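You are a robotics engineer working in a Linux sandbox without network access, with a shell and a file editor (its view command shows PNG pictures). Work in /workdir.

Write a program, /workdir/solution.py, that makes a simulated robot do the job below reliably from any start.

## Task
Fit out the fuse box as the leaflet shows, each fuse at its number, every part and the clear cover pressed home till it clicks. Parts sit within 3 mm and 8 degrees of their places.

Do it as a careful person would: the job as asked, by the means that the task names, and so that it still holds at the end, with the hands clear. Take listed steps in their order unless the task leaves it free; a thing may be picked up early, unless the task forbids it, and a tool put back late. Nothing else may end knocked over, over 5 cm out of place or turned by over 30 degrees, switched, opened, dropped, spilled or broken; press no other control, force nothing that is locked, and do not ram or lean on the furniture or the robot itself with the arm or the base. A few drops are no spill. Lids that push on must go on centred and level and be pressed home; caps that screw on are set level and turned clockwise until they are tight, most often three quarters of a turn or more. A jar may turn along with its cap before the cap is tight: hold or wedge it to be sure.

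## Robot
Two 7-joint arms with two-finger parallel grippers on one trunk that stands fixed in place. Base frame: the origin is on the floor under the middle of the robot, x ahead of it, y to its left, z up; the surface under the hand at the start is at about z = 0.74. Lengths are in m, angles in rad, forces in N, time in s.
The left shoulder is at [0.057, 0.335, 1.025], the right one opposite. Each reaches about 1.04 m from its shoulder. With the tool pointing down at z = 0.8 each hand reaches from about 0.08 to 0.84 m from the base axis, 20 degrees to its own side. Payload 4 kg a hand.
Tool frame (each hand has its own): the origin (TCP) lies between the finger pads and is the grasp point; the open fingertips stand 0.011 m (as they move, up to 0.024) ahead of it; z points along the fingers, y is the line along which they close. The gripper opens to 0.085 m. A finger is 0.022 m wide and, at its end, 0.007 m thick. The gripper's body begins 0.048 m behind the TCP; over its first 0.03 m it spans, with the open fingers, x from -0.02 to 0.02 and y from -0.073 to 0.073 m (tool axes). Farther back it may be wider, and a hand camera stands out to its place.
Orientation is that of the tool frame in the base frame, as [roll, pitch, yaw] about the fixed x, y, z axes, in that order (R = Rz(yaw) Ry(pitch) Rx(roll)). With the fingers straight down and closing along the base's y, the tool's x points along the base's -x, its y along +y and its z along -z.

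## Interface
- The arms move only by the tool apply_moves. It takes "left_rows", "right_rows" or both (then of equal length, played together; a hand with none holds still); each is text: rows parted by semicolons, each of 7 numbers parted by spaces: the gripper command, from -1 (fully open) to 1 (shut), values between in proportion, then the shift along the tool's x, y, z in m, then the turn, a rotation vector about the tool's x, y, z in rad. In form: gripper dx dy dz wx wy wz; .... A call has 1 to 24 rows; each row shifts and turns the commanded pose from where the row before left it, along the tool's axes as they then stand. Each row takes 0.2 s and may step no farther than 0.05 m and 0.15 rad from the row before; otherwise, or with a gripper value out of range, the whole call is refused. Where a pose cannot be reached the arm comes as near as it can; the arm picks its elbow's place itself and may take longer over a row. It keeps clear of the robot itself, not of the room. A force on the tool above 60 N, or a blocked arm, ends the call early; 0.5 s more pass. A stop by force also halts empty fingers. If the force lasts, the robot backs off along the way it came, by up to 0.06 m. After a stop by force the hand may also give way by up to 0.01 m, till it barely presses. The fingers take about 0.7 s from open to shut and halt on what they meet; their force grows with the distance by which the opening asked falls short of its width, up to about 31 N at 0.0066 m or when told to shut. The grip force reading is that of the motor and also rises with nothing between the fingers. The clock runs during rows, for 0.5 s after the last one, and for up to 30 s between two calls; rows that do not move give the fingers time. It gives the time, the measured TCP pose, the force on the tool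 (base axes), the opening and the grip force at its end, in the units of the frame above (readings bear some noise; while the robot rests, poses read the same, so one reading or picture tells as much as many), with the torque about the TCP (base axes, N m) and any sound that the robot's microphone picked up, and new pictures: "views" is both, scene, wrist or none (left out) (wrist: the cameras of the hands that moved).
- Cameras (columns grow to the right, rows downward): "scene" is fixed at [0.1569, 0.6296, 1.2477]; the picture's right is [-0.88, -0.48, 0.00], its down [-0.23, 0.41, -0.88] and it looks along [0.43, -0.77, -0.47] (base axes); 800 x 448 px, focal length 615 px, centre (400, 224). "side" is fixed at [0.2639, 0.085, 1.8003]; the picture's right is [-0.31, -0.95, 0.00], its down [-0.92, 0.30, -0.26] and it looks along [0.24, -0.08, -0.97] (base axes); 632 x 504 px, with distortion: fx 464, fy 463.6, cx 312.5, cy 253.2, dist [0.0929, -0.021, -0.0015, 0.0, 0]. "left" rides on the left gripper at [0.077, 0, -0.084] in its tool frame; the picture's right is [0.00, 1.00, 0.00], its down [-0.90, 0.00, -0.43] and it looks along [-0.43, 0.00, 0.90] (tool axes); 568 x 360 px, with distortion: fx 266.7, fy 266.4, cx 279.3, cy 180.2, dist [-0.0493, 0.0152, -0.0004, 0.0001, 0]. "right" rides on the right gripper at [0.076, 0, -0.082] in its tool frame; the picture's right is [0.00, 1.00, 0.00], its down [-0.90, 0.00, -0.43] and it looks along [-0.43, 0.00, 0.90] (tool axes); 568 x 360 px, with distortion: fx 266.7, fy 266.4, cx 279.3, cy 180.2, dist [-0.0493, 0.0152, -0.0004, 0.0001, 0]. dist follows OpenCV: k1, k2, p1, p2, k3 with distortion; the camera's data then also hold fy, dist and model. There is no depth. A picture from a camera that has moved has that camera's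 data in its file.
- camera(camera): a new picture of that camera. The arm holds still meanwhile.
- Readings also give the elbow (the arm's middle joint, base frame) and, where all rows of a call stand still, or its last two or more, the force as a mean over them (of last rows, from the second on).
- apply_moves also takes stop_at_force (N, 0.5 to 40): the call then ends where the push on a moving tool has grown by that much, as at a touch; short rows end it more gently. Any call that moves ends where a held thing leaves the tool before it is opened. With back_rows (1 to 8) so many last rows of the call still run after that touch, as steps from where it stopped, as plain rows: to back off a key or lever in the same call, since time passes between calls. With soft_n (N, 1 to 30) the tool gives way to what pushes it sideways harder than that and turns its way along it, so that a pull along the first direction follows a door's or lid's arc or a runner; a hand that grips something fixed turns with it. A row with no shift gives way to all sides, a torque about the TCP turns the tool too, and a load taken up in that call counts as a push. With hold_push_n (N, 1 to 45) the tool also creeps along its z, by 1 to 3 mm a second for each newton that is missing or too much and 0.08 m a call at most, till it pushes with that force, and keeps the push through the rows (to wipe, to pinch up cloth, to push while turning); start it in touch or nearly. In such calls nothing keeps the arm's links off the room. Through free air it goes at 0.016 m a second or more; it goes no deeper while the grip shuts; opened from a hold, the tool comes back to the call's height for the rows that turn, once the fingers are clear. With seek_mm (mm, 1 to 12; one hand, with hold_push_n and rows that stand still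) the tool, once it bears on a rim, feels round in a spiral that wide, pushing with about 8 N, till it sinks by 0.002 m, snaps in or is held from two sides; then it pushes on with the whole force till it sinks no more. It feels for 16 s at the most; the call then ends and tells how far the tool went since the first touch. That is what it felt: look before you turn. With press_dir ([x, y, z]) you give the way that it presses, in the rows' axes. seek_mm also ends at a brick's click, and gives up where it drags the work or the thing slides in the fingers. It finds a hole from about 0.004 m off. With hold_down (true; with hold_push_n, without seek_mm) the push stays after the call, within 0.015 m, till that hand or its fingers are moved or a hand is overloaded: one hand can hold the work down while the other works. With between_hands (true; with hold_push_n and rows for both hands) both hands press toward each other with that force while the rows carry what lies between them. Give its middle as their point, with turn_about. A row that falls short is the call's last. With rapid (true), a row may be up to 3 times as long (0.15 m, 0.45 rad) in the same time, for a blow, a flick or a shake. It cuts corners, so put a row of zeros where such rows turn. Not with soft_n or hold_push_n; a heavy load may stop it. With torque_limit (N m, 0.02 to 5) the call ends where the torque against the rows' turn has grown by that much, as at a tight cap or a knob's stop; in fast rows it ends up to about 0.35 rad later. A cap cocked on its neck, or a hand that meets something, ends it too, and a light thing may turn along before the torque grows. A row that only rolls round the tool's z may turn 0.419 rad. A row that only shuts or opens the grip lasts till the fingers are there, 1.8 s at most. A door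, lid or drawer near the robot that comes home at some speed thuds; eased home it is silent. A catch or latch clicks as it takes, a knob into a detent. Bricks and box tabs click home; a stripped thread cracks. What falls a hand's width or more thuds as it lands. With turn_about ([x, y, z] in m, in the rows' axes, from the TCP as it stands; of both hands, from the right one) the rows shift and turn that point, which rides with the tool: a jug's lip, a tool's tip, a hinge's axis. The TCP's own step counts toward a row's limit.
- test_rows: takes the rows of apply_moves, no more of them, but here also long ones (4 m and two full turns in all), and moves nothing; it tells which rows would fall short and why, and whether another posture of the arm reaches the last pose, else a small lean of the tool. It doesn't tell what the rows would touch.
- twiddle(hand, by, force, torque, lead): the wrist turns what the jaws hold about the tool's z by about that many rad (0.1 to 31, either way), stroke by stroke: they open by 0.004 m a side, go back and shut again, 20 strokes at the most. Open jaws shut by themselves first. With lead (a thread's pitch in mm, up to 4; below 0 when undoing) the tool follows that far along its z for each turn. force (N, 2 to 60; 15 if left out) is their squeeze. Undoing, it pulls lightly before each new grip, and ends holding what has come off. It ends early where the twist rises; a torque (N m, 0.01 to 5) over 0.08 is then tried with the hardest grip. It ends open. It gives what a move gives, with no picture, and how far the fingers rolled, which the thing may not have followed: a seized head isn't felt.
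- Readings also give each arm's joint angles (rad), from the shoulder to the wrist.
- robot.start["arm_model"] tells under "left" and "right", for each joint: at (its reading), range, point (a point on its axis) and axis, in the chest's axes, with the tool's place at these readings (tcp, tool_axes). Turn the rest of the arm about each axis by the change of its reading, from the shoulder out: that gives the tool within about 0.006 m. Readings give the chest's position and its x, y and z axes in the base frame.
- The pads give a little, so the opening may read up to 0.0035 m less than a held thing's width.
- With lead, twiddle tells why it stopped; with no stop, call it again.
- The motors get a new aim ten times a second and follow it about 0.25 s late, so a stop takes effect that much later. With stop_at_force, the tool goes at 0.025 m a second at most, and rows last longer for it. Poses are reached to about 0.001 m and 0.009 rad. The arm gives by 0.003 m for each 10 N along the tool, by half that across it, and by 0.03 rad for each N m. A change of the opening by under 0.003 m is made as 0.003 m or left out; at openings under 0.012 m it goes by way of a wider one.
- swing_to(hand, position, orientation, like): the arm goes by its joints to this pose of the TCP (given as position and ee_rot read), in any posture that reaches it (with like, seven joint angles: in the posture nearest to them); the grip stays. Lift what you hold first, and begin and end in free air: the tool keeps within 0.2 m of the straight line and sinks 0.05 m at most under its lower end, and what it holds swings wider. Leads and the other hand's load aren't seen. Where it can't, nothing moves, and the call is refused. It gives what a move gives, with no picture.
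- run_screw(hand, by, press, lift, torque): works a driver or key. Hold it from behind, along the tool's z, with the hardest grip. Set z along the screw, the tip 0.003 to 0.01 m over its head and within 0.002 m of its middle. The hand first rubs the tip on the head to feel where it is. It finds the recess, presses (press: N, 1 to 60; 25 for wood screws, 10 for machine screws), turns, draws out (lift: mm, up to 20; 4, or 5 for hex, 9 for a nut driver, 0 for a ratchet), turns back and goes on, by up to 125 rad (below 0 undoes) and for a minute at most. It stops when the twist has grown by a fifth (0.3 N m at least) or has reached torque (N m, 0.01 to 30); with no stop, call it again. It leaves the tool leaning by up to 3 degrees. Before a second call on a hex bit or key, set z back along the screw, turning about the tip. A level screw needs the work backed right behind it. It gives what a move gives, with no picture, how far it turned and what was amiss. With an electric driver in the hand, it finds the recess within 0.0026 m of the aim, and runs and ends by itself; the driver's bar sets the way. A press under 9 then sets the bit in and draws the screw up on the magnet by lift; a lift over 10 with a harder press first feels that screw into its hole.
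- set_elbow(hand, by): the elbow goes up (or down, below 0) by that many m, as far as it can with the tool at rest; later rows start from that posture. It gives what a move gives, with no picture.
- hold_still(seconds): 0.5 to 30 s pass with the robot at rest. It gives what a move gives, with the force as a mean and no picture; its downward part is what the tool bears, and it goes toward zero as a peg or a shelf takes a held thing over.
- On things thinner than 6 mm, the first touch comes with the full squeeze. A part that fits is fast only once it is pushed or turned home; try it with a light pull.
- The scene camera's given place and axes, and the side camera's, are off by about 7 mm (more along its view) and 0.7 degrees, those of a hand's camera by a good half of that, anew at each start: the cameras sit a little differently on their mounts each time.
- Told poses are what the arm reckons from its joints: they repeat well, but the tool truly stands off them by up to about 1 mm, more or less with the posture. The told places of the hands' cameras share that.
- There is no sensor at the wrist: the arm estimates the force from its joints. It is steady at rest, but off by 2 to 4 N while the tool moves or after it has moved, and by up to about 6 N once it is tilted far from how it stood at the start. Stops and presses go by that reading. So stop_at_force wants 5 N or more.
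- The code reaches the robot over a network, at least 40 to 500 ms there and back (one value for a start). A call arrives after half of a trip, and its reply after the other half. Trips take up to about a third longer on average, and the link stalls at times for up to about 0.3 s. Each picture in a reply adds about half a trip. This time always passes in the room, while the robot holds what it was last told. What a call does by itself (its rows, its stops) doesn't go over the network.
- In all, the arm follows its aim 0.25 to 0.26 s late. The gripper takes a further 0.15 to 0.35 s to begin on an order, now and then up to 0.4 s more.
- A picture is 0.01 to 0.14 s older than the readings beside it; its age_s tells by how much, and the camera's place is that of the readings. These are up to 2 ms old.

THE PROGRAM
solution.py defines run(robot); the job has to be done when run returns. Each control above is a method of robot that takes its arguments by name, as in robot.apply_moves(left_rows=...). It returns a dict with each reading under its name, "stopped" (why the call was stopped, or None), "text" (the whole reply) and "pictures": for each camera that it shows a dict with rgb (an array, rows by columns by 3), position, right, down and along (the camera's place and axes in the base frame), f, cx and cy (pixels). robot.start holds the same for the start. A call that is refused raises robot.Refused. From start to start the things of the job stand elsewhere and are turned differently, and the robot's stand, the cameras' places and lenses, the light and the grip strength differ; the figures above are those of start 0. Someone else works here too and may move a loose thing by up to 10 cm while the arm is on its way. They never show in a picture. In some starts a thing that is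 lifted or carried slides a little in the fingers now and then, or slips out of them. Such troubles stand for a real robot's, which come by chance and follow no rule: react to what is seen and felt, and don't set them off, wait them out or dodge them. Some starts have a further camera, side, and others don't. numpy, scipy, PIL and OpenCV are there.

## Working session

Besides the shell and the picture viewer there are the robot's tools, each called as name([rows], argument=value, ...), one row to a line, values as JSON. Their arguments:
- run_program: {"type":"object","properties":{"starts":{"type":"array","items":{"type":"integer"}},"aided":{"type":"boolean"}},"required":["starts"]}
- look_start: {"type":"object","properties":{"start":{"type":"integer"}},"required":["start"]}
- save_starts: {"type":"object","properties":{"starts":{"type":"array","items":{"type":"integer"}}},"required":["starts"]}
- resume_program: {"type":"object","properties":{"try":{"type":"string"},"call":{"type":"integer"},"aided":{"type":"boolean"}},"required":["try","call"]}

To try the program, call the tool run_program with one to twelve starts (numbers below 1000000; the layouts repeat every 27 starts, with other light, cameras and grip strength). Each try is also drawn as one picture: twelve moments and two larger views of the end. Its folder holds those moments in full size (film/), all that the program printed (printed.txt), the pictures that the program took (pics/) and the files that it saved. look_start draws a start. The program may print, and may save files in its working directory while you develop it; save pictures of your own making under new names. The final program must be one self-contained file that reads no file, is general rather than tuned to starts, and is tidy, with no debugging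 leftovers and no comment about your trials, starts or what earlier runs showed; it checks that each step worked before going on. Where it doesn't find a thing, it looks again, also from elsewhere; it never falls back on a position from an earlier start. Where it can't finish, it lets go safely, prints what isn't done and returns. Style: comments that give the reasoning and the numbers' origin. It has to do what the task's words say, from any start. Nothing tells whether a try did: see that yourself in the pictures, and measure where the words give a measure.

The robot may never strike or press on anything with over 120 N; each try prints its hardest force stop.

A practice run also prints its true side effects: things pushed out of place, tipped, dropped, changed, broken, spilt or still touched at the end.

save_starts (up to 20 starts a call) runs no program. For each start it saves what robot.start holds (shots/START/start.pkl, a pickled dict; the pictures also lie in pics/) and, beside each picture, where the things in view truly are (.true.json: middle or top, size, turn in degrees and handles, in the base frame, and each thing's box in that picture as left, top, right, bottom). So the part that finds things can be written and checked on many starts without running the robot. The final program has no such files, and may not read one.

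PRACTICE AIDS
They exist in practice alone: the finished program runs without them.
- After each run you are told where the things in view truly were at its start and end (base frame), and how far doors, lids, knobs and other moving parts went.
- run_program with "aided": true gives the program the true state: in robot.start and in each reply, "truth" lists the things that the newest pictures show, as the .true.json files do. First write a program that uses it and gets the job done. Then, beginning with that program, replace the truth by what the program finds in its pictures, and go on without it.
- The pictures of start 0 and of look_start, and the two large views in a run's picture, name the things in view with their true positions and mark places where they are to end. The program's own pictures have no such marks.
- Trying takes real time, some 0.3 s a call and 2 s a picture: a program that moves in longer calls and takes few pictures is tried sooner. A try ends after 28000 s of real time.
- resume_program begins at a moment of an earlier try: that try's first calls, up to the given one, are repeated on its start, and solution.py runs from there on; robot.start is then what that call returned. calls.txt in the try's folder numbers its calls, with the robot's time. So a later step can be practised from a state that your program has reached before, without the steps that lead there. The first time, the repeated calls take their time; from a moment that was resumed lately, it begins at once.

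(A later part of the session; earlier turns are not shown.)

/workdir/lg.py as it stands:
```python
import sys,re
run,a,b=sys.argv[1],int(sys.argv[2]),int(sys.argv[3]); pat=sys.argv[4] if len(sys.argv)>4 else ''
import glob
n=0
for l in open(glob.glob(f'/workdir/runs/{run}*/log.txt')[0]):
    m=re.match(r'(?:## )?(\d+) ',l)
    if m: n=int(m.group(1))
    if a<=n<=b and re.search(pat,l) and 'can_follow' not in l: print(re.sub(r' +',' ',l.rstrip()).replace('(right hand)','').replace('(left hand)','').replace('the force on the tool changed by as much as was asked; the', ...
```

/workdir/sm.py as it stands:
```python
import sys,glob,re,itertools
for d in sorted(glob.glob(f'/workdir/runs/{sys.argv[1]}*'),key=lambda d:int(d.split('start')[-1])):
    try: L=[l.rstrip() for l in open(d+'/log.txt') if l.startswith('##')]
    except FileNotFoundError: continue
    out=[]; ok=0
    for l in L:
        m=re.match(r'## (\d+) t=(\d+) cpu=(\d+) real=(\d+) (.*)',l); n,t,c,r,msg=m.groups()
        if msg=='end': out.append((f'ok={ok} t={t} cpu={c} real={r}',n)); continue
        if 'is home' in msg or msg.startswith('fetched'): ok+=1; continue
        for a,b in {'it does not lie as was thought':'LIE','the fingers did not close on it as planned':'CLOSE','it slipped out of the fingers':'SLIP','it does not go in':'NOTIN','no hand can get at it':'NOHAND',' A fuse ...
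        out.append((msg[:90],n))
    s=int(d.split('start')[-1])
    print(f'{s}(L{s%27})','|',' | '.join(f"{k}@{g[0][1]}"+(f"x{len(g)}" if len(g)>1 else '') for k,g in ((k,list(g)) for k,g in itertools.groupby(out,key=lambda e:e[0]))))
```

run_program(starts=[191,195,196,198,199,206,207,208,212,222,239,249])

```text
start 191: the program ran to its end; ended at 1628 s after 944 calls; force stops 0; side effects: none; picture: runs/046_start191/film.png
truly, at the start (base frame, m): green thirty amp fuse middle [0.678, 0.3, 0.757], turned -90.0 degrees; blue fifteen amp fuse middle [0.63, 0.266, 0.743], turned 148.0 degrees; red ten amp fuse middle [0.74, 0.142, 0.743], turned 103.0 degrees; orange five amp fuse middle [0.366, 0.303, 0.743], turned 1.0 degrees; yellow twenty amp fuse middle [0.386, 0.17, 0.743], turned -116.0 degrees; red ten amp fuse middle [0.734, 0.197, 0.743], turned 35.0 degrees; purple three amp fuse middle [0.678, 0.26, 0.757], turned -90.0 degrees; blue fifteen amp fuse middle [0.699, 0.376, 0.745], turned 7.0 degrees; black relay middle [0.741, 0.025, 0.747], turned -113.0 degrees; white relay middle [0.808, -0.253, 0.747], turned -35.0 degrees; white relay middle [0.494, -0.401, 0.747], turned 156.0 degrees; black relay middle [0.482, -0.2, 0.747], turned 160.0 degrees; round flasher middle [0.718, -0.534, 0.754], turned -58.0 degrees; brown diode middle [0.761, -0.201, 0.745], turned -95.0 degrees; blue igniter middle [0.457, -0.133, 0.752], turned 78.0 degrees; clear fuse cover middle [0.761, 0.302, 0.753], turned -87.0 degrees
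truly, at the end (base frame, m): green thirty amp fuse middle [0.597, 0.088, 0.775], turned 90.0 degrees; blue fifteen amp fuse middle [0.598, 0.072, 0.775], turned -90.0 degrees; red ten amp fuse middle [0.597, 0.056, 0.775], turned -90.0 degrees; orange five amp fuse middle [0.598, 0.04, 0.775], turned -90.0 degrees; yellow twenty amp fuse middle [0.598, 0.024, 0.775], turned -90.0 degrees; red ten amp fuse middle [0.597, 0.008, 0.775], turned -90.0 degrees; purple three amp fuse middle [0.598, -0.008, 0.775], turned 90.0 degrees; blue fifteen amp fuse middle [0.597, -0.024, 0.775], turned -90.0 degrees; black relay middle [0.665, -0.02, 0.781], turned -90.0 degrees; white relay middle [0.665, 0.016, 0.781], turned -90.0 degrees; white relay middle [0.665, 0.052, 0.781], turned -90.0 degrees; black relay middle [0.665, 0.088, 0.781], turned -90.0 degrees; round flasher middle [0.665, -0.062, 0.786], turned -92.0 degrees; brown diode middle [0.597, -0.066, 0.778], turned -90.0 degrees; blue igniter middle [0.633, -0.114, 0.79], turned -90.0 degrees; clear fuse cover middle [0.597, 0.032, 0.778], turned -90.0 degrees

start 195: the program ran to its end; ended at 1399 s after 948 calls; force stops 0; side effects: none; picture: runs/046_start195/film.png
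truly, at the start (base frame, m): green thirty amp fuse middle [0.482, 0.267, 0.743], turned 92.0 degrees; blue fifteen amp fuse middle [0.441, 0.127, 0.743], turned 177.0 degrees; red ten amp fuse middle [0.7, 0.107, 0.743], turned -41.0 degrees; orange five amp fuse middle [0.395, 0.278, 0.743], turned 150.0 degrees; yellow twenty amp fuse middle [0.48, 0.118, 0.743], turned -1.0 degrees; red ten amp fuse middle [0.539, 0.298, 0.759], turned -23.0 degrees; purple three amp fuse middle [0.576, 0.235, 0.743], turned -144.0 degrees; blue fifteen amp fuse middle [0.488, 0.336, 0.743], turned -46.0 degrees; black relay middle [0.747, -0.152, 0.747], turned 15.0 degrees; white relay middle [0.503, -0.549, 0.747], turned 153.0 degrees; white relay middle [0.675, -0.2, 0.747], turned -103.0 degrees; black relay middle [0.454, -0.279, 0.747], turned 4.0 degrees; round flasher middle [0.793, -0.311, 0.754], turned -58.0 degrees; brown diode middle [0.722, -0.035, 0.745], turned -147.0 degrees; blue igniter middle [0.381, -0.348, 0.752], turned 42.0 degrees; clear fuse cover middle [0.761, 0.235, 0.753], turned 157.0 degrees
truly, at the end (base frame, m): green thirty amp fuse middle [0.547, 0.038, 0.775], turned -90.0 degrees; blue fifteen amp fuse middle [0.547, 0.022, 0.775], turned -90.0 degrees; red ten amp fuse middle [0.546, 0.006, 0.775], turned -90.0 degrees; orange five amp fuse middle [0.546, -0.01, 0.775], turned -90.0 degrees; yellow twenty amp fuse middle [0.547, -0.026, 0.775], turned -90.0 degrees; red ten amp fuse middle [0.547, -0.042, 0.775], turned 90.0 degrees; purple three amp fuse middle [0.547, -0.058, 0.775], turned -90.0 degrees; blue fifteen amp fuse middle [0.547, -0.074, 0.775], turned -90.0 degrees; black relay middle [0.615, -0.07, 0.781], turned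 -90.0 degrees; white relay middle [0.615, 0.002, 0.781], turned -90.0 degrees; white relay middle [0.615, -0.034, 0.781], turned -90.0 degrees; black relay middle [0.615, 0.038, 0.781], turned -90.0 degrees; round flasher middle [0.615, -0.112, 0.786], turned -88.0 degrees; brown diode middle [0.547, -0.116, 0.778], turned -90.0 degrees; blue igniter middle [0.583, -0.164, 0.79], turned -91.0 degrees; clear fuse cover middle [0.547, -0.018, 0.778], turned 90.0 degrees

start 196: the program ran to its end; ended at 1390 s after 940 calls; force stops 0; side effects: none; picture: runs/046_start196/film.png
truly, at the start (base frame, m): green thirty amp fuse middle [0.583, 0.326, 0.743], turned -86.0 degrees; blue fifteen amp fuse middle [0.314, 0.279, 0.743], turned -109.0 degrees; red ten amp fuse middle [0.473, 0.159, 0.743], turned -137.0 degrees; orange five amp fuse middle [0.377, 0.452, 0.743], turned 24.0 degrees; yellow twenty amp fuse middle [0.414, 0.285, 0.743], turned -48.0 degrees; red ten amp fuse middle [0.43, 0.244, 0.743], turned 175.0 degrees; purple three amp fuse middle [0.628, 0.31, 0.757], turned -90.0 degrees; blue fifteen amp fuse middle [0.591, 0.384, 0.743], turned -154.0 degrees; black relay middle [0.703, -0.34, 0.747], turned 180.0 degrees; white relay middle [0.471, -0.358, 0.747], turned -157.0 degrees; white relay middle [0.661, -0.434, 0.747], turned -101.0 degrees; black relay middle [0.417, -0.048, 0.747], turned 171.0 degrees; round flasher middle [0.791, -0.188, 0.754], turned -135.0 degrees; brown diode middle [0.483, -0.009, 0.745], turned 73.0 degrees; blue igniter middle [0.57, -0.337, 0.756], turned -26.0 degrees; clear fuse cover middle [0.702, 0.346, 0.753], turned 73.0 degrees
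truly, at the end (base frame, m): green thirty amp fuse middle [0.547, 0.138, 0.775], turned -90.0 degrees; blue fifteen amp fuse middle [0.547, 0.122, 0.775], turned -90.0 degrees; red ten amp fuse middle [0.547, 0.106, 0.775], turned -90.0 degrees; orange five amp fuse middle [0.547, 0.09, 0.775], turned -90.0 degrees; yellow twenty amp fuse middle [0.547, 0.074, 0.775], turned -90.0 degrees; red ten amp fuse middle [0.546, 0.058, 0.775], turned -90.0 degrees; purple three amp fuse middle [0.546, 0.042, 0.775], turned 90.0 degrees; blue fifteen amp fuse middle [0.546, 0.026, 0.775], turned -90.0 degrees; black relay middle [0.615, 0.138, 0.781], turned -90.0 degrees; white relay middle [0.615, 0.102, 0.781], turned -90.0 degrees; white relay middle [0.615, 0.066, 0.781], turned -90.0 degrees; black relay middle [0.615, 0.03, 0.781], turned -90.0 degrees; round flasher middle [0.615, -0.012, 0.786], turned -87.0 degrees; brown diode middle [0.547, -0.016, 0.778], turned -90.0 degrees; blue igniter middle [0.583, -0.064, 0.79], turned -91.0 degrees; clear fuse cover middle [0.547, 0.082, 0.778], turned -90.0 degrees

start 198: the program ran to its end; ended at 1371 s after 965 calls; force stops 0; side effects: none; picture: runs/046_start198/film.png
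truly, at the start (base frame, m): green thirty amp fuse middle [0.628, 0.3, 0.757], turned -90.0 degrees; blue fifteen amp fuse middle [0.415, 0.158, 0.743], turned -143.0 degrees; red ten amp fuse middle [0.7, 0.095, 0.743], turned -154.0 degrees; orange five amp fuse middle [0.381, 0.346, 0.743], turned 87.0 degrees; yellow twenty amp fuse middle [0.406, 0.221, 0.743], turned 6.0 degrees; red ten amp fuse middle [0.386, 0.284, 0.743], turned 87.0 degrees; purple three amp fuse middle [0.706, 0.198, 0.743], turned -179.0 degrees; blue fifteen amp fuse middle [0.589, 0.297, 0.743], turned -118.0 degrees; black relay middle [0.67, -0.156, 0.752], turned -5.0 degrees; white relay middle [0.444, -0.173, 0.747], turned 179.0 degrees; white relay middle [0.725, -0.287, 0.747], turned 38.0 degrees; black relay middle [0.423, 0.027, 0.747], turned -41.0 degrees; round flasher middle [0.755, -0.416, 0.754], turned 48.0 degrees; brown diode middle [0.421, -0.126, 0.745], turned 24.0 degrees; blue igniter middle [0.338, -0.28, 0.752], turned 46.0 degrees; clear fuse cover middle [0.757, 0.268, 0.753], turned 166.0 degrees
truly, at the end (base frame, m): green thirty amp fuse middle [0.547, 0.088, 0.775], turned -90.0 degrees; blue fifteen amp fuse middle [0.547, 0.072, 0.775], turned -90.0 degrees; red ten amp fuse middle [0.547, 0.056, 0.775], turned -90.0 degrees; orange five amp fuse middle [0.547, 0.04, 0.775], turned -90.0 degrees; yellow twenty amp fuse middle [0.548, 0.024, 0.775], turned -90.0 degrees; red ten amp fuse middle [0.547, 0.008, 0.775], turned -90.0 degrees; purple three amp fuse middle [0.547, -0.008, 0.775], turned -90.0 degrees; blue fifteen amp fuse middle [0.547, -0.024, 0.775], turned -90.0 degrees; black relay middle [0.615, 0.088, 0.781], turned -90.0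 degrees; white relay middle [0.615, 0.052, 0.781], turned -90.0 degrees; white relay middle [0.615, 0.016, 0.781], turned -90.0 degrees; black relay middle [0.615, -0.02, 0.781], turned -90.0 degrees; round flasher middle [0.615, -0.062, 0.786], turned -87.0 degrees; brown diode middle [0.547, -0.066, 0.778], turned -90.0 degrees; blue igniter middle [0.583, -0.114, 0.79], turned -90.0 degrees; clear fuse cover middle [0.547, 0.032, 0.778], turned 90.0 degrees

start 199: the program ran to its end; ended at 1883 s after 1219 calls; force stops 1, the hardest at 60 N; side effects: none; picture: runs/046_start199/film.png
truly, at the start (base frame, m): green thirty amp fuse middle [0.678, 0.2, 0.757], turned -90.0 degrees; blue fifteen amp fuse middle [0.51, 0.137, 0.743], turned 152.0 degrees; red ten amp fuse middle [0.674, 0.08, 0.747], turned -120.0 degrees; orange five amp fuse middle [0.437, 0.185, 0.743], turned 63.0 degrees; yellow twenty amp fuse middle [0.636, 0.07, 0.743], turned 107.0 degrees; red ten amp fuse middle [0.578, 0.2, 0.757], turned -90.0 degrees; purple three amp fuse middle [0.678, 0.16, 0.757], turned -90.0 degrees; blue fifteen amp fuse middle [0.736, 0.252, 0.743], turned -47.0 degrees; black relay middle [0.51, -0.506, 0.747], turned -24.0 degrees; white relay middle [0.565, -0.561, 0.747], turned 126.0 degrees; white relay middle [0.756, -0.161, 0.747], turned 20.0 degrees; black relay middle [0.78, -0.25, 0.747], turned -37.0 degrees; round flasher middle [0.722, -0.408, 0.754], turned 110.0 degrees; brown diode middle [0.691, -0.306, 0.745], turned 78.0 degrees; blue igniter middle [0.509, -0.162, 0.752], turned 21.0 degrees; clear fuse cover middle [0.836, 0.162, 0.753], turned -17.0 degrees
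truly, at the end (base frame, m): green thirty amp fuse middle [0.597, -0.012, 0.775], turned 90.0 degrees; blue fifteen amp fuse middle [0.597, -0.028, 0.775], turned 90.0 degrees; red ten amp fuse middle [0.598, -0.044, 0.775], turned -90.0 degrees; orange five amp fuse middle [0.597, -0.06, 0.775], turned -90.0 degrees; yellow twenty amp fuse middle [0.597, -0.076, 0.775], turned -90.0 degrees; red ten amp fuse middle [0.597, -0.092, 0.775], turned -90.0 degrees; purple three amp fuse middle [0.597, -0.108, 0.775], turned 90.0 degrees; blue fifteen amp fuse middle [0.596, -0.124, 0.775], turned -90.0 degrees; black relay middle [0.665, -0.012, 0.781], turned -90.0 degrees; white relay middle [0.665, -0.048, 0.781], turned -90.0 degrees; white relay middle [0.665, -0.084, 0.781], turned -90.0 degrees; black relay middle [0.665, -0.12, 0.781], turned 90.0 degrees; round flasher middle [0.665, -0.162, 0.786], turned -89.0 degrees; brown diode middle [0.597, -0.166, 0.778], turned -90.0 degrees; blue igniter middle [0.633, -0.214, 0.79], turned -90.0 degrees; clear fuse cover middle [0.597, -0.068, 0.778], turned -90.0 degrees

start 206: the program ran to its end; ended at 2287 s after 1512 calls; force stops 0; side effects: none; picture: runs/046_start206/film.png
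truly, at the start (base frame, m): green thirty amp fuse middle [0.628, 0.2, 0.757], turned -90.0 degrees; blue fifteen amp fuse middle [0.569, 0.17, 0.743], turned 136.0 degrees; red ten amp fuse middle [0.705, 0.151, 0.743], turned -12.0 degrees; orange five amp fuse middle [0.415, 0.307, 0.743], turned -112.0 degrees; yellow twenty amp fuse middle [0.449, 0.076, 0.743], turned 29.0 degrees; red ten amp fuse middle [0.461, 0.163, 0.743], turned 97.0 degrees; purple three amp fuse middle [0.628, 0.16, 0.757], turned -90.0 degrees; blue fifteen amp fuse middle [0.697, 0.194, 0.743], turned -156.0 degrees; black relay middle [0.469, -0.06, 0.747], turned -112.0 degrees; white relay middle [0.445, -0.454, 0.747], turned -30.0 degrees; white relay middle [0.686, -0.223, 0.747], turned 97.0 degrees; black relay middle [0.366, -0.515, 0.747], turned -142.0 degrees; round flasher middle [0.727, -0.392, 0.754], turned 138.0 degrees; brown diode middle [0.435, -0.158, 0.745], turned -122.0 degrees; blue igniter middle [0.576, -0.351, 0.752], turned -4.0 degrees; clear fuse cover middle [0.845, 0.157, 0.753], turned 34.0 degrees
truly, at the end (base frame, m): green thirty amp fuse middle [0.547, -0.012, 0.775], turned -90.0 degrees; blue fifteen amp fuse middle [0.547, -0.028, 0.775], turned 90.0 degrees; red ten amp fuse middle [0.547, -0.092, 0.775], turned -90.0 degrees; orange five amp fuse middle [0.547, -0.06, 0.775], turned -90.0 degrees; yellow twenty amp fuse middle [0.547, -0.076, 0.775], turned 90.0 degrees; red ten amp fuse middle [0.546, -0.044, 0.775], turned -90.0 degrees; purple three amp fuse middle [0.547, -0.108, 0.775], turned 90.0 degrees; blue fifteen amp fuse middle [0.546, -0.124, 0.775], turned -90.0 degrees; black relay middle [0.615, -0.012, 0.781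], turned -90.0 degrees; white relay middle [0.615, -0.048, 0.781], turned -90.0 degrees; white relay middle [0.615, -0.084, 0.781], turned -90.0 degrees; black relay middle [0.615, -0.12, 0.781], turned -90.0 degrees; round flasher middle [0.615, -0.162, 0.786], turned -92.0 degrees; brown diode middle [0.546, -0.166, 0.778], turned -90.0 degrees; blue igniter middle [0.583, -0.214, 0.79], turned -90.0 degrees; clear fuse cover middle [0.547, -0.068, 0.778], turned -90.0 degrees

start 207: the program ran to its end; ended at 1636 s after 912 calls; force stops 0; side effects: none; picture: runs/046_start207/film.png
truly, at the start (base frame, m): green thirty amp fuse middle [0.636, 0.177, 0.743], turned 178.0 degrees; blue fifteen amp fuse middle [0.439, 0.105, 0.743], turned -70.0 degrees; red ten amp fuse middle [0.705, 0.123, 0.743], turned 73.0 degrees; orange five amp fuse middle [0.458, 0.153, 0.743], turned -9.0 degrees; yellow twenty amp fuse middle [0.445, -0.008, 0.743], turned 68.0 degrees; red ten amp fuse middle [0.578, 0.25, 0.757], turned -90.0 degrees; purple three amp fuse middle [0.525, 0.172, 0.743], turned -152.0 degrees; blue fifteen amp fuse middle [0.678, 0.29, 0.757], turned -90.0 degrees; black relay middle [0.595, -0.565, 0.747], turned 175.0 degrees; white relay middle [0.761, -0.129, 0.747], turned 142.0 degrees; white relay middle [0.794, -0.316, 0.747], turned -173.0 degrees; black relay middle [0.583, -0.247, 0.747], turned -147.0 degrees; round flasher middle [0.518, 0.011, 0.754], turned 33.0 degrees; brown diode middle [0.724, -0.309, 0.745], turned -87.0 degrees; blue igniter middle [0.464, -0.15, 0.752], turned 18.0 degrees; clear fuse cover middle [0.771, 0.067, 0.753], turned -107.0 degrees
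truly, at the end (base frame, m): green thirty amp fuse middle [0.597, 0.038, 0.775], turned -90.0 degrees; blue fifteen amp fuse middle [0.597, 0.022, 0.775], turned -90.0 degrees; red ten amp fuse middle [0.597, 0.006, 0.775], turned -90.0 degrees; orange five amp fuse middle [0.597, -0.01, 0.775], turned -90.0 degrees; yellow twenty amp fuse middle [0.596, -0.026, 0.775], turned -90.0 degrees; red ten amp fuse middle [0.597, -0.042, 0.775], turned -90.0 degrees; purple three amp fuse middle [0.597, -0.058, 0.775], turned -90.0 degrees; blue fifteen amp fuse middle [0.597, -0.074, 0.775], turned 90.0 degrees; black relay middle [0.665, 0.038, 0.781], turned -90.0 degrees; white relay middle [0.665, -0.034, 0.781], turned -90.0 degrees; white relay middle [0.665, 0.002, 0.781], turned -90.0 degrees; round flasher middle [0.665, -0.112, 0.786], turned -94.0 degrees; brown diode middle [0.597, -0.116, 0.778], turned -90.0 degrees; blue igniter middle [0.633, -0.164, 0.79], turned -90.0 degrees; clear fuse cover middle [0.597, -0.018, 0.778], turned 90.0 degrees

start 208: the program ran to its end; ended at 1438 s after 945 calls; force stops 0; side effects: none; picture: runs/046_start208/film.png
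truly, at the start (base frame, m): green thirty amp fuse middle [0.689, 0.324, 0.743], turned 105.0 degrees; blue fifteen amp fuse middle [0.528, 0.26, 0.757], turned -90.0 degrees; red ten amp fuse middle [0.702, 0.161, 0.743], turned 66.0 degrees; orange five amp fuse middle [0.356, 0.303, 0.743], turned -172.0 degrees; yellow twenty amp fuse middle [0.372, 0.087, 0.743], turned -118.0 degrees; red ten amp fuse middle [0.41, 0.235, 0.743], turned 140.0 degrees; purple three amp fuse middle [0.687, 0.245, 0.743], turned 62.0 degrees; blue fifteen amp fuse middle [0.679, 0.378, 0.743], turned 161.0 degrees; black relay middle [0.593, -0.295, 0.747], turned 91.0 degrees; white relay middle [0.448, -0.277, 0.747], turned 177.0 degrees; white relay middle [0.735, -0.213, 0.747], turned 77.0 degrees; black relay middle [0.433, -0.414, 0.747], turned -64.0 degrees; round flasher middle [0.349, -0.316, 0.754], turned 61.0 degrees; brown diode middle [0.377, -0.081, 0.745], turned -172.0 degrees; blue igniter middle [0.775, -0.303, 0.752], turned -174.0 degrees; clear fuse cover middle [0.787, 0.278, 0.753], turned -161.0 degrees
truly, at the end (base frame, m): green thirty amp fuse middle [0.548, 0.088, 0.775], turned -90.0 degrees; blue fifteen amp fuse middle [0.547, 0.072, 0.775], turned -90.0 degrees; red ten amp fuse middle [0.547, 0.056, 0.775], turned -90.0 degrees; orange five amp fuse middle [0.547, 0.04, 0.775], turned -90.0 degrees; yellow twenty amp fuse middle [0.547, 0.024, 0.775], turned -90.0 degrees; red ten amp fuse middle [0.547, 0.008, 0.775], turned -90.0 degrees; purple three amp fuse middle [0.548, -0.008, 0.775], turned -90.0 degrees; blue fifteen amp fuse middle [0.547, -0.024, 0.775], turned -90.0 degrees; black relay middle [0.615, -0.02, 0.781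], turned -90.0 degrees; white relay middle [0.615, 0.052, 0.781], turned -90.0 degrees; white relay middle [0.615, 0.016, 0.781], turned -90.0 degrees; black relay middle [0.615, 0.088, 0.781], turned -90.0 degrees; round flasher middle [0.615, -0.062, 0.786], turned -90.0 degrees; brown diode middle [0.547, -0.066, 0.778], turned -90.0 degrees; blue igniter middle [0.583, -0.114, 0.79], turned -90.0 degrees; clear fuse cover middle [0.547, 0.032, 0.778], turned 90.0 degrees

start 212: the program ran to its end; ended at 1665 s after 972 calls; force stops 0; side effects: none; picture: runs/046_start212/film.png
truly, at the start (base frame, m): green thirty amp fuse middle [0.705, 0.207, 0.743], turned 85.0 degrees; blue fifteen amp fuse middle [0.404, 0.095, 0.743], turned -130.0 degrees; red ten amp fuse middle [0.719, 0.056, 0.743], turned -54.0 degrees; orange five amp fuse middle [0.616, 0.406, 0.743], turned -144.0 degrees; yellow twenty amp fuse middle [0.543, 0.187, 0.759], turned -26.0 degrees; red ten amp fuse middle [0.485, 0.241, 0.743], turned 14.0 degrees; purple three amp fuse middle [0.744, 0.175, 0.743], turned 97.0 degrees; blue fifteen amp fuse middle [0.606, 0.355, 0.743], turned -108.0 degrees; black relay middle [0.446, -0.123, 0.747], turned -66.0 degrees; white relay middle [0.763, -0.393, 0.747], turned 94.0 degrees; white relay middle [0.732, -0.192, 0.747], turned 83.0 degrees; black relay middle [0.372, -0.24, 0.747], turned -87.0 degrees; round flasher middle [0.58, -0.508, 0.754], turned -157.0 degrees; brown diode middle [0.668, -0.218, 0.752], turned 64.0 degrees; blue igniter middle [0.712, -0.299, 0.752], turned 75.0 degrees; clear fuse cover middle [0.693, 0.12, 0.753], turned -172.0 degrees
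truly, at the end (base frame, m): green thirty amp fuse middle [0.547, 0.038, 0.775], turned -90.0 degrees; blue fifteen amp fuse middle [0.547, 0.022, 0.775], turned -90.0 degrees; red ten amp fuse middle [0.547, 0.006, 0.775], turned -90.0 degrees; yellow twenty amp fuse middle [0.548, -0.026, 0.775], turned -90.0 degrees; red ten amp fuse middle [0.547, -0.042, 0.775], turned -90.0 degrees; purple three amp fuse middle [0.547, -0.058, 0.775], turned -90.0 degrees; black relay middle [0.615, -0.07, 0.781], turned -90.0 degrees; white relay middle [0.615, 0.002, 0.781], turned -90.0 degrees; white relay middle [0.615, -0.034, 0.781], turned -90.0 degrees; black relay middle [0.615, 0.038, 0.781], turned -90.0 degrees; round flasher middle [0.615, -0.112, 0.786], turned -87.0 degrees; brown diode middle [0.546, -0.116, 0.778], turned -90.0 degrees; blue igniter middle [0.583, -0.164, 0.79], turned -90.0 degrees; clear fuse cover middle [0.547, -0.018, 0.778], turned 90.0 degrees

start 222: the program ran to its end; ended at 1478 s after 993 calls; force stops 0; side effects: none; picture: runs/046_start222/film.png
truly, at the start (base frame, m): green thirty amp fuse middle [0.482, 0.267, 0.743], turned 92.0 degrees; blue fifteen amp fuse middle [0.441, 0.127, 0.743], turned 177.0 degrees; red ten amp fuse middle [0.7, 0.107, 0.743], turned -41.0 degrees; orange five amp fuse middle [0.395, 0.278, 0.743], turned 150.0 degrees; yellow twenty amp fuse middle [0.48, 0.118, 0.743], turned -1.0 degrees; red ten amp fuse middle [0.539, 0.298, 0.759], turned -23.0 degrees; purple three amp fuse middle [0.576, 0.235, 0.743], turned -144.0 degrees; blue fifteen amp fuse middle [0.488, 0.336, 0.743], turned -46.0 degrees; black relay middle [0.747, -0.152, 0.747], turned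 15.0 degrees; white relay middle [0.503, -0.549, 0.747], turned 153.0 degrees; white relay middle [0.675, -0.2, 0.747], turned -103.0 degrees; black relay middle [0.454, -0.279, 0.747], turned 4.0 degrees; round flasher middle [0.793, -0.311, 0.754], turned -58.0 degrees; brown diode middle [0.722, -0.035, 0.745], turned -147.0 degrees; blue igniter middle [0.381, -0.348, 0.752], turned 42.0 degrees; clear fuse cover middle [0.761, 0.235, 0.753], turned 157.0 degrees
truly, at the end (base frame, m): green thirty amp fuse middle [0.547, 0.038, 0.775], turned -90.0 degrees; blue fifteen amp fuse middle [0.547, 0.022, 0.775], turned -90.0 degrees; red ten amp fuse middle [0.547, 0.006, 0.775], turned -90.0 degrees; orange five amp fuse middle [0.548, -0.01, 0.775], turned -90.0 degrees; yellow twenty amp fuse middle [0.548, -0.026, 0.775], turned -90.0 degrees; red ten amp fuse middle [0.547, -0.042, 0.775], turned -90.0 degrees; purple three amp fuse middle [0.546, -0.058, 0.775], turned -90.0 degrees; blue fifteen amp fuse middle [0.546, -0.074, 0.775], turned -90.0 degrees; black relay middle [0.615, -0.07, 0.781], turned -90.0 degrees; white relay middle [0.615, 0.002, 0.781], turned -90.0 degrees; white relay middle [0.615, -0.034, 0.782], turned -90.0 degrees; black relay middle [0.615, 0.038, 0.782], turned -90.0 degrees; round flasher middle [0.615, -0.112, 0.786], turned -91.0 degrees; brown diode middle [0.546, -0.116, 0.778], turned -90.0 degrees; blue igniter middle [0.583, -0.164, 0.79], turned -91.0 degrees; clear fuse cover middle [0.547, -0.018, 0.778], turned 90.0 degrees

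start 239: the program ran to its end; ended at 1475 s after 1014 calls; force stops 0; side effects: none; picture: runs/046_start239/film.png
truly, at the start (base frame, m): green thirty amp fuse middle [0.705, 0.207, 0.743], turned 85.0 degrees; blue fifteen amp fuse middle [0.404, 0.095, 0.743], turned -130.0 degrees; red ten amp fuse middle [0.719, 0.056, 0.743], turned -54.0 degrees; orange five amp fuse middle [0.616, 0.406, 0.743], turned -144.0 degrees; yellow twenty amp fuse middle [0.543, 0.187, 0.759], turned -26.0 degrees; red ten amp fuse middle [0.485, 0.241, 0.743], turned 14.0 degrees; purple three amp fuse middle [0.744, 0.175, 0.743], turned 97.0 degrees; blue fifteen amp fuse middle [0.606, 0.355, 0.743], turned -108.0 degrees; black relay middle [0.446, -0.123, 0.747], turned -66.0 degrees; white relay middle [0.763, -0.393, 0.747], turned 94.0 degrees; white relay middle [0.732, -0.192, 0.747], turned 83.0 degrees; black relay middle [0.372, -0.24, 0.747], turned -87.0 degrees; round flasher middle [0.58, -0.508, 0.754], turned -157.0 degrees; brown diode middle [0.668, -0.218, 0.752], turned 64.0 degrees; blue igniter middle [0.712, -0.299, 0.752], turned 75.0 degrees; clear fuse cover middle [0.693, 0.12, 0.753], turned -172.0 degrees
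truly, at the end (base frame, m): green thirty amp fuse middle [0.548, 0.038, 0.775], turned -90.0 degrees; blue fifteen amp fuse middle [0.548, 0.022, 0.775], turned -90.0 degrees; red ten amp fuse middle [0.547, 0.006, 0.775], turned -90.0 degrees; yellow twenty amp fuse middle [0.547, -0.026, 0.775], turned 90.0 degrees; red ten amp fuse middle [0.547, -0.042, 0.775], turned -90.0 degrees; purple three amp fuse middle [0.547, -0.058, 0.775], turned -90.0 degrees; black relay middle [0.615, -0.07, 0.781], turned -90.0 degrees; white relay middle [0.615, 0.002, 0.781], turned -90.0 degrees; white relay middle [0.615, -0.034, 0.781], turned -90.0 degrees; black relay middle [0.615, 0.038, 0.781], turned -90.0 degrees; round flasher middle [0.615, -0.112, 0.786], turned -88.0 degrees; brown diode middle [0.547, -0.116, 0.778], turned -90.0 degrees; blue igniter middle [0.583, -0.164, 0.79], turned -90.0 degrees; clear fuse cover middle [0.547, -0.018, 0.778], turned 90.0 degrees

start 249: the program ran to its end; ended at 1790 s after 1153 calls; force stops 0; side effects: none; picture: runs/046_start249/film.png
truly, at the start (base frame, m): green thirty amp fuse middle [0.482, 0.268, 0.743], turned 92.0 degrees; blue fifteen amp fuse middle [0.441, 0.128, 0.743], turned 177.0 degrees; red ten amp fuse middle [0.7, 0.107, 0.743], turned -41.0 degrees; orange five amp fuse middle [0.395, 0.278, 0.743], turned 150.0 degrees; yellow twenty amp fuse middle [0.48, 0.118, 0.743], turned -1.0 degrees; red ten amp fuse middle [0.539, 0.298, 0.759], turned -23.0 degrees; purple three amp fuse middle [0.576, 0.235, 0.743], turned -144.0 degrees; blue fifteen amp fuse middle [0.488, 0.336, 0.743], turned -46.0 degrees; black relay middle [0.747, -0.152, 0.747], turned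 15.0 degrees; white relay middle [0.503, -0.549, 0.747], turned 153.0 degrees; white relay middle [0.675, -0.2, 0.747], turned -103.0 degrees; black relay middle [0.455, -0.279, 0.747], turned 4.0 degrees; round flasher middle [0.793, -0.311, 0.754], turned -58.0 degrees; brown diode middle [0.722, -0.034, 0.745], turned -147.0 degrees; blue igniter middle [0.381, -0.348, 0.752], turned 43.0 degrees; clear fuse cover middle [0.761, 0.235, 0.753], turned 157.0 degrees
truly, at the end (base frame, m): green thirty amp fuse middle [0.547, 0.038, 0.775], turned -90.0 degrees; blue fifteen amp fuse middle [0.547, 0.022, 0.775], turned -90.0 degrees; red ten amp fuse middle [0.547, 0.006, 0.775], turned -90.0 degrees; orange five amp fuse middle [0.547, -0.01, 0.775], turned -90.0 degrees; yellow twenty amp fuse middle [0.547, -0.026, 0.775], turned -90.0 degrees; red ten amp fuse middle [0.546, -0.042, 0.775], turned -90.0 degrees; purple three amp fuse middle [0.547, -0.058, 0.775], turned -90.0 degrees; blue fifteen amp fuse middle [0.548, -0.074, 0.775], turned -90.0 degrees; black relay middle [0.615, -0.07, 0.781], turned -90.0 degrees; white relay middle [0.615, 0.002, 0.782], turned -90.0 degrees; white relay middle [0.615, -0.034, 0.781], turned -90.0 degrees; black relay middle [0.615, 0.038, 0.781], turned -90.0 degrees; round flasher middle [0.615, -0.112, 0.786], turned 90.0 degrees; brown diode middle [0.547, -0.116, 0.778], turned 90.0 degrees; blue igniter middle [0.583, -0.164, 0.79], turned -90.0 degrees; clear fuse cover middle [0.547, -0.018, 0.778], turned 90.0 degrees
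```

```bash
cd /workdir && python sm.py 046; ls runs/046_start212/film | head -20
```

```text
191(L2) | white relay: LIE@195 | ALL@942 | ok=16 t=1628 cpu=88 real=2322@944
195(L6) | white relay: LIE@160 | red 10: SLIP@740 | ALL@946 | ok=16 t=1399 cpu=80 real=2090@948
196(L7) | black relay: SLIP@116 | white relay: SLIP@201x2 | black relay: SLIP@267 | blue 15: SLIP@525 | red 10: LIE@725 | ALL@938 | ok=16 t=1390 cpu=92 real=1911@940
198(L9) | white relay: SLIP@187 | igniter: SLIP@433 | green 30: SLIP@574 | ALL@963 | ok=16 t=1371 cpu=89 real=1969@965
199(L10) | white relay: SLIP@162 | white relay: LIE@213 | white relay: SLIP@237 | white relay: the right row 1 (right hand): the held thing left the tool; the commanded pos@238 | black relay: SLIP@298 | igniter: SLIP@471 | blue 15: SLIP@701 | red 10: the right row 1 (right hand): the force on the tool passed its limit at 60 N (the @784 | purple 3: CLOSE@1055 | ALL@1217 | ok=16 t=1883 cpu=134 real=2572@1219
206(L17) | black relay: it is not to be found@701 | green 30: it has shifted in the fingers@918 | blue 15: SLIP@985 | yellow 20: SLIP@1159 | ALL@1510 | ok=16 t=2287 cpu=120 real=3075@1512
207(L18) | ALL@910 | ok=16 t=1636 cpu=83 real=2225@912
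208(L19) | ALL@943 | ok=16 t=1438 cpu=87 real=2032@945
212(L23) | ALL@970 | ok=16 t=1665 cpu=89 real=2286@972
222(L6) | red 10: SLIP@739x2 | ALL@991 | ok=16 t=1478 cpu=89 real=2126@993
239(L23) | yellow 20: SLIP@702x2 | ALL@1012 | ok=16 t=1474 cpu=94 real=2135@1014
249(L6) | white relay: SLIP@179 | flasher: SLIP@364x2 | flasher: NOTIN@490 | diode: SLIP@630 | red 10: SLIP@945 | ALL@1151 | ok=16 t=1790 cpu=111 real=2558@1153
00_0s.png
01_57s.png
02_98s.png
03_156s.png
04_283s.png
05_392s.png
06_607s.png
07_791s.png
08_976s.png
09_1204s.png
10_1408s.png
11_1665s.png
```

View /workdir/runs/046_start212/film.png

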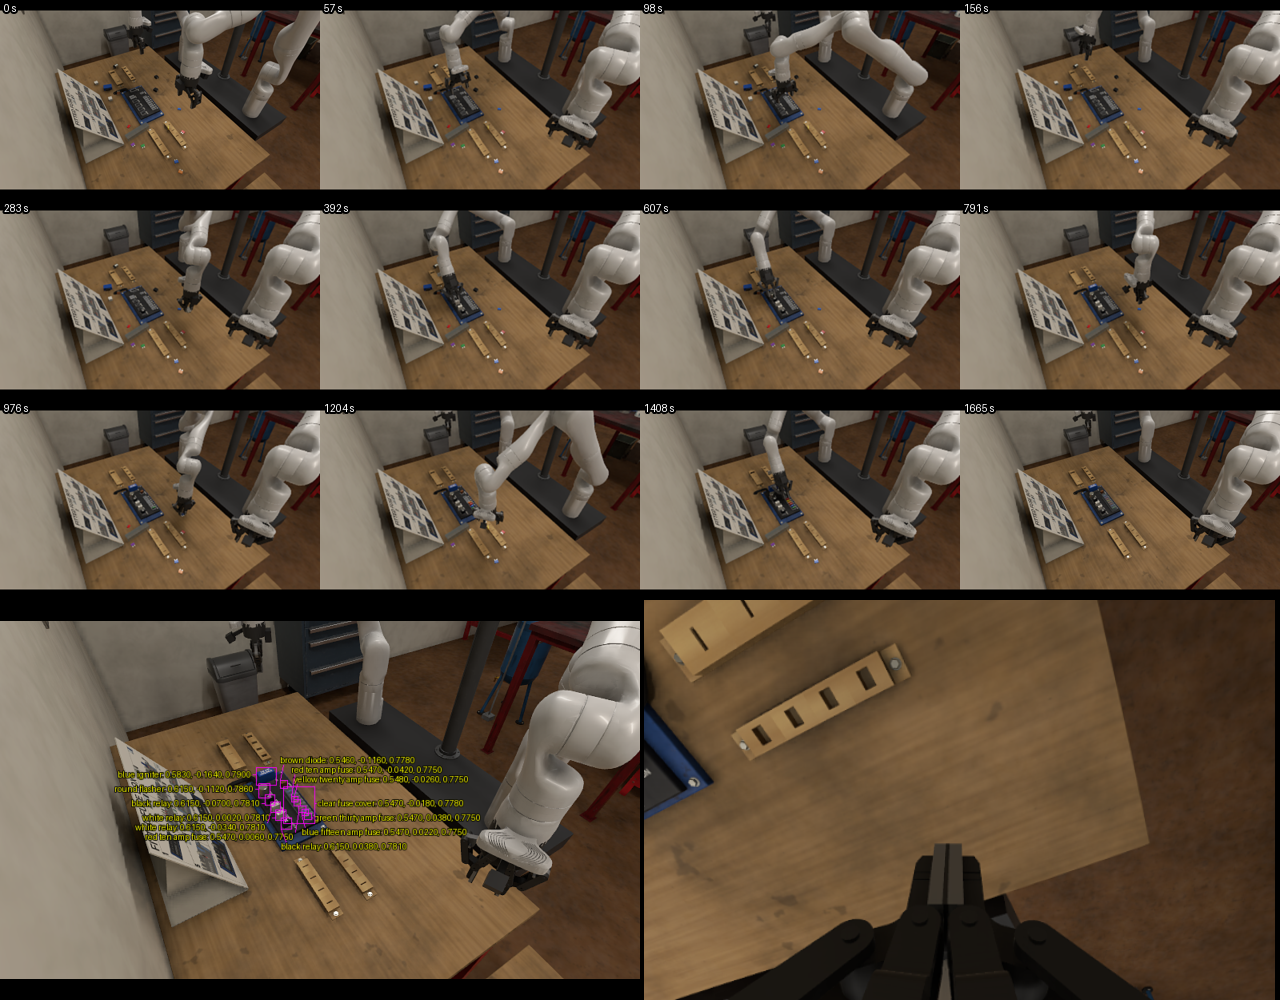

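```bash
cd /workdir && cat xl.py | head -60; for s in 212 239 207; do echo == $s; grep -n "is home" runs/046_start$s/log.txt | tail -4; ls runs/046_start$s/v*.pkl | tail -8 | xargs -n1 basename | tr '\n' ' '; grep " look" runs/046_start$s/log.txt | tail -8; done
```

```text
# experiment helpers on top of core
from core import *
import pickle,time,os,glob,json
np.set_printoptions(suppress=True,precision=2,linewidth=170)
def shot(h,tag):
    pic=h.robot.camera(camera=h.name)['pictures'][h.name]
    pickle.dump(dict(pic=pic,p=h.pose[:3,3],R=h.pose[:3,:3],w=h.opening,hand=h.name),open(tag+'.pkl','wb'))
    return View(pic,h)
class H:
    def __init__(s,name='right',mount=None): s.name=name; s.bias=np.zeros(3); s.mount=np.zeros(6) if mount is None else np.array(mount,float)
def mk(f,hs):
    d=pickle.load(open(f,'rb')); h=hs[d['hand']] if isinstance(hs,dict) else hs
    h.pose=np.eye(4); h.pose[:3,:3]=d['R']; h.pose[:3,3]=d['p']; h.opening=d['w']; v=View(d['pic'],h); v.file=f; return v
def truth(s):
    T={}
    for f in glob.glob(f'/workdir/shots/{s}/pics/*.true.json'):
        for t in json.load(open(f))['things']: T[(t['name'],tuple(t['centre']))]=t
    return list(T.values())
def start_no(): return int(os.getcwd().split('start')[-1])
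def save(name,rgb,sc=1,gam=1):
    im=(255*(np.clip(rgb,0,255)/255)**gam).astype(np.uint8)
    if sc!=1: im=cv2.resize(im,None,fx=sc,fy=sc,interpolation=cv2.INTER_CUBIC if sc>1 else cv2.INTER_AREA)
    cv2.imwrite(name,im[...,::-1])
def tile(ims,cols):
    h=max(i.shape[0] for i in ims); w=max(i.shape[1] for i in ims)
    ims=[cv2.copyMakeBorder(i,0,h-i.shape[0],0,w-i.shape[1],0) for i in ims]
    while len(ims)%cols: ims.append(np.zeros_like(ims[0]))
    return np.vstack([np.hstack(ims[i:i+cols]) for i in range(0,len(ims),cols)])
def rundir(s): return glob.glob(f'/workdir/runs/02[45]_start{s}')[0]
def hands(s):
    C=pickle.load(open('/workdir/tmp/cal.pkl','rb')); hs={}
    for n in('left','right'):
        m,b=C.get((s,n),(None,C[s,'right' if (s,'right') in C else 'left'][1])); hs[n]=H(n,m); hs[n].box=b
    return hs
def views(s,pat='*'):
    hs=hands(s); return [mk(f,hs) for f in sorted(glob.glob(f'{rundir(s)}/{pat}.pkl'))]
SS=[1,2,6,7,9,11,14,15,20,23,26]
def draw(im,v,shape,col=(0,255,0),sc=1,off=(0,0)):
    C=shape.corners().reshape(-1,8,3)
    for c in C:
        if (place(inverse(v.pose),c)[:,2]<.02).any(): continue
        for a in range(8):
            for b in (1,2,4):
                if not a&b:
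                    p=(v.pixels(np.linspace(c[a],c[a|b],6))-off+.5)*sc-.5
                    if np.abs(p).max()<3000: cv2.polylines(im,[np.int32(p*16)],False,col,1,cv2.LINE_AA,4)
def crop(v,at,r,sc,shapes=(),gam=.7):
    u=np.round(v.pixels(np.array(at))).astype(int); u=np.clip(u,0,v.size); im=cv2.copyMakeBorder(v.rgb,r,r,r,r,0)[u[1]:u[1]+2*r,u[0]:u[0]+2*r]
    im=np.uint8(np.clip(cv2.resize(255*(im/255)**gam,None,fx=sc,fy=sc,interpolation=cv2.INTER_CUBIC),0,255))
    for s,c in zip(shapes,[(0,255,0),(255,0,255),(0,255,255)]): draw(im,v,s,c,sc,u-r)
    return im
PAL=dict(wood=(225,215,190),black=(0,0,0),grey=(120,120,120),white=(255,255,255),green=(0,200,0),blue=(0,80,255),purple=(170,0,220),red=(255,0,0),brown=(120,50,0),orange=(255,140,0),yellow=(255,255,0))
def classmap(v): return sum(m[...,None]*np.float32(PAL[k]) for k,m in v.materials.items())
def kind_of(t):
    n=t['name'].split(); return next(k for k in KINDS if k.name.split()[-1]==n[-1] and (n[-1] not in('fuse','relay') or k.name.split()[0]==n[0]))
def ctr(p): return place(p.pose,-Z*p.kind.pin_length/2)
RN={id(None):'free',id(FLAT):'flat',id(UPRIGHT):'up',id(HEAD_DOWN):'down',id(ON_EDGE):'edge'}
def load(run,n):
    d=pickle.load(open(glob.glob(f'/workdir/runs/{run}*/v{n:04d}.pkl')[0],'rb')); h=H(d['hand'],d['mount']); h.box=d['box']; h.bias=d.get('bias',h.bias)
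    h.pose=np.eye(4); h.pose[:3,:3]=d['R']; h.pose[:3,3]=d['p']; h.opening=d['w']; v=View(d['pic'],h); v.d=d; v.n=n
== 212
803:## 819 t=1418 cpu=83 real=1914 red 10 A fuse is home
849:## 865 t=1488 cpu=84 real=2018 purple 3 A fuse is home
897:## 913 t=1566 cpu=86 real=2145 blue 15 A fuse is home
952:## 970 t=1662 cpu=89 real=2282 cover is home
v0891.pkl v0900.pkl v0919.pkl v0923.pkl v0928.pkl v0932.pkl v0944.pkl v0950.pkl 891 put_in/pick/approach look 
900 put_in/insert look 
919 put_in/locate/inspect look 
923 put_in/locate/inspect look 
928 put_in/locate/inspect look 
932 put_in/fetch/approach look 
944 put_in/fetch/lay_down look 
950 put_in/pick/approach look 
== 239
849:## 861 t=1263 cpu=87 real=1809 red 10 A fuse is home
895:## 907 t=1324 cpu=89 real=1897 purple 3 A fuse is home
943:## 955 t=1392 cpu=91 real=2004 blue 15 A fuse is home
998:## 1012 t=1471 cpu=94 real=2130 cover is home
v0932.pkl v0941.pkl v0960.pkl v0964.pkl v0969.pkl v0973.pkl v0986.pkl v0992.pkl 932 put_in/pick/approach look 
941 put_in/insert look 
960 put_in/locate/inspect look 
964 put_in/locate/inspect look 
969 put_in/locate/inspect look 
973 put_in/fetch/approach look 
986 put_in/fetch/lay_down look 
992 put_in/pick/approach look 
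== 207
755:## 770 t=1391 cpu=77 real=1859 red 10 A fuse is home
802:## 817 t=1474 cpu=79 real=1978 purple 3 A fuse is home
850:## 865 t=1555 cpu=81 real=2099 blue 15 A fuse is home
895:## 910 t=1631 cpu=82 real=2219 cover is home
v0803.pkl v0823.pkl v0835.pkl v0842.pkl v0851.pkl v0871.pkl v0884.pkl v0890.pkl 803 put_in/insert look 
823 put_in/fetch/approach look 
835 put_in/fetch/lay_down look 
842 put_in/pick/approach look 
851 put_in/insert look 
871 put_in/fetch/approach look 
884 put_in/fetch/lay_down look 
890 put_in/pick/approach look 
```

```bash
cd /workdir && python lg.py 046_start199 226 242 | cut -c1-230; echo ......; python lg.py 046_start199 770 800 | cut -c1-230
```

```text
227 362s put_in/fetch/appr r 16 [732.7 -98.5 879.4] w34.4 F [-2. -0. 0.] [ 0.1 1. -0.5 1. 0.5 1. 0.5] el 1.27
228 364s put_in/fetch/appr r 8 [731.2 -72.8 817.6] w34.4 F [-2. 1. 1.] [ 0.3 1. -0.3 1.1 0.4 0.7 -0.3] el 1.26
229 365s put_in/fetch/approach r 1 [729.7 -72.2 818. ] w34.4 F [-1. -1. -0.]
230 put_in/fetch/approach look
 track True white relay [754.9 -65.6 746.6] flat head -70 cant 0 q 0.89 cr 0 moved [-0.4 -0.1 0. ] 3.6
 chosen axis 0 off 0 lean 20 tilt 0 open 34 tiplow 740.3 aside 0 at [748.3 -67.9 766. ]
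231 368s put_in/fetch r 1 [741.5 -71.2 789.3] w34.4 F [-0. 1. -0.]
232 372s put_in/fetch/touch_down r 16 6 [748.5 -67.2 763.9] w34.4 F [-1. -0. 2.] in row 16 : TOUCH
233 373s put_in/fetch/take r 1 [748.7 -67.3 764.8] w22.8 F [-1. 0. 2.]
234 375s put_in/fetch/take/draw_up r 5 11 [748.1 -67.1 774.9] w22.8 F [-2. 0. -1.]
235 376s put_in/fetch/take/draw_up/rise r 2 [747.5 -67.7 810.8] w22.8 F [-1. 0. -0.]
237 380s put_in/fetch/lay_down/first_reached r 11 [447.3 66.7 793.2] w0.0 F [-1. 1. -1.] in row 11 : the held thing left the tool; the commanded pose is now th [ 0.3 0.8 
## 237 t=380 cpu=53 real=603 white relay: it slipped out of the fingers
238 381s rise r 2 [447.3 66.6 793.3] w0.0 F [-1. 1. -1.] in row 1 : the held thing left the tool; the commanded pose is now the
## 238 t=381 cpu=53 real=604 white relay: the right arm stopped: stopped in row 1 : the held thing left the tool; the commanded pose is now the measured one
239 382s rise r 2 [446.9 66.5 833.6] w0.0 F [-0. 0. -2.]
241 386s park/park r 13 [ 434.4 -500.5 986.2] w0.0 F [-1. 0. -1.] [-0.7 0.3 -0.3 1.7 0.1 1.1 -0.1] el 1.43
......
770 put_in/locate/inspect look
772 1201s put_in/locate/inspect l 16 [569.3 199.8 833.4] w85.2 F [-1. -0. -2.] [ 0.1 0.7 -0.3 1.7 0.4 0.7 -0.5] el 1.35
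773 1205s put_in/locate/inspect l 16 [569. 209.7 832.9] w85.2 F [-1. 2. -0.] [ 0.3 0.7 0.2 1.7 -0.4 0.7 -2.1] el 1.36
774 1206s put_in/locate/inspect l 1 [569.4 210. 832.3] w85.2 F [-1. 2. -0.] [ 0.3 0.7 0.2 1.7 -0.4 0.7 -2.2] el 1.36
775 put_in/locate/inspect look
 inspected red 10 A fuse -> red 10 A fuse [578.4 200. 758.5] free head 2 cant 90 q 0.82 cr 1
 grips left 0 [] 0.3s
 grips right 4 5.7 axis 2 off 0 lean 21 tilt -6 open 32 tiplow 743.5 aside -8 0.2s
777 1213s put_in/fetch/appr/park l 14 [433.6 501.1 987.8] w85.2 F [ 0. 0. -3.] [-0.5 0.3 -0.1 1.7 0. 1.1 -0. ] el 1.43
779 1217s put_in/fetch/appr r 15 [675.3 59.5 823.9] w32.0 F [-2. -0. -1.] [ 0.3 1.1 -0.5 0.8 0.1 1.1 0.7] el 1.20
780 1218s put_in/fetch/approach r 1 [674.1 58.4 824. ] w32.0 F [-1. -0. -1.]
781 put_in/fetch/approach look
 track True red 10 A fuse [676.4 79.1 746.7] free head 71 cant 37 q 0.89 cr 1 moved [0.4 0.1 0. ] 0.0
 chosen axis 2 off 0 lean 21 tilt -6 open 32 tiplow 743.5 aside -8 at [675.4 78.9 771.6]
782 1219s put_in/fetch r 1 [676. 74.3 788.9] w32.0 F [-1. -0. -1.]
783 1222s put_in/fetch/touch_down r 10 6 [674.2 78.7 769.3] w32.0 F [ 0. 0. -1.]
784 1223s put_in/fetch/take r 1 [673.9 78.6 771.9] w0.0 F [-1. -0. -2.] in row 1 : the force on the tool passed its limit at 60 N (the reading
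## 784 t=1223 cpu=108 real=1657 red 10 A fuse: the right arm stopped: stopped in row 1 : the force on the tool passed its limit at 60 N (the readings are from after the s
785 1224s rise r 2 [673.1 78.6 811.2] w0.0 F [-2. 0. -1.]
787 1228s put_in/locate/inspect/park r 15 [ 435.7 -501.3 986.3] w0.0 F [-1. 0. -0.] [-0.4 0.3 0. 1.7 -0. 1.1 0. ] el 1.43
789 1233s put_in/locate/inspect l 16 [580.6 231.6 884.9] w85.2 F [-1. 1. -0.] [-0.1 0.7 -0.6 1.6 0.5 0.9 1.3] el 1.35
790 1235s put_in/locate/inspect l 9 [661.8 80. 826.7] w85.2 F [-1. 2. 0.] [ 0.1 1. -0.7 1.2 0.8 1.1 2.2] el 1.25
791 put_in/locate/inspect look
793 1240s put_in/locate/inspect l 16 [677. 84.6 827.8] w85.2 F [-1. 2. -1.] [ 0.2 1.1 -0.4 0.9 0.3 1.2 0.3] el 1.23
794 1243s put_in/locate/inspect l 11 [687.2 90.5 826.6] w85.2 F [-2. -0. -0.] [ 0.3 1.2 -0.1 0.6 -0.1 1.5 -1.1] el 1.19
795 put_in/locate/inspect look
797 1247s put_in/locate/inspect l 16 [678.3 66.2 826.8] w85.2 F [-0. 3. -1.] [ 0.4 1.2 -0.3 0.6 0.4 1.5 0.9] el 1.19
798 1248s put_in/locate/inspect l 1 [676.2 64.4 826.9] w85.2 F [ 0. 2. -0.] [ 0.4 1.2 -0.3 0.6 0.4 1.5 1. ] el 1.19
799 put_in/locate/inspect look
 inspected red 10 A fuse -> None
```

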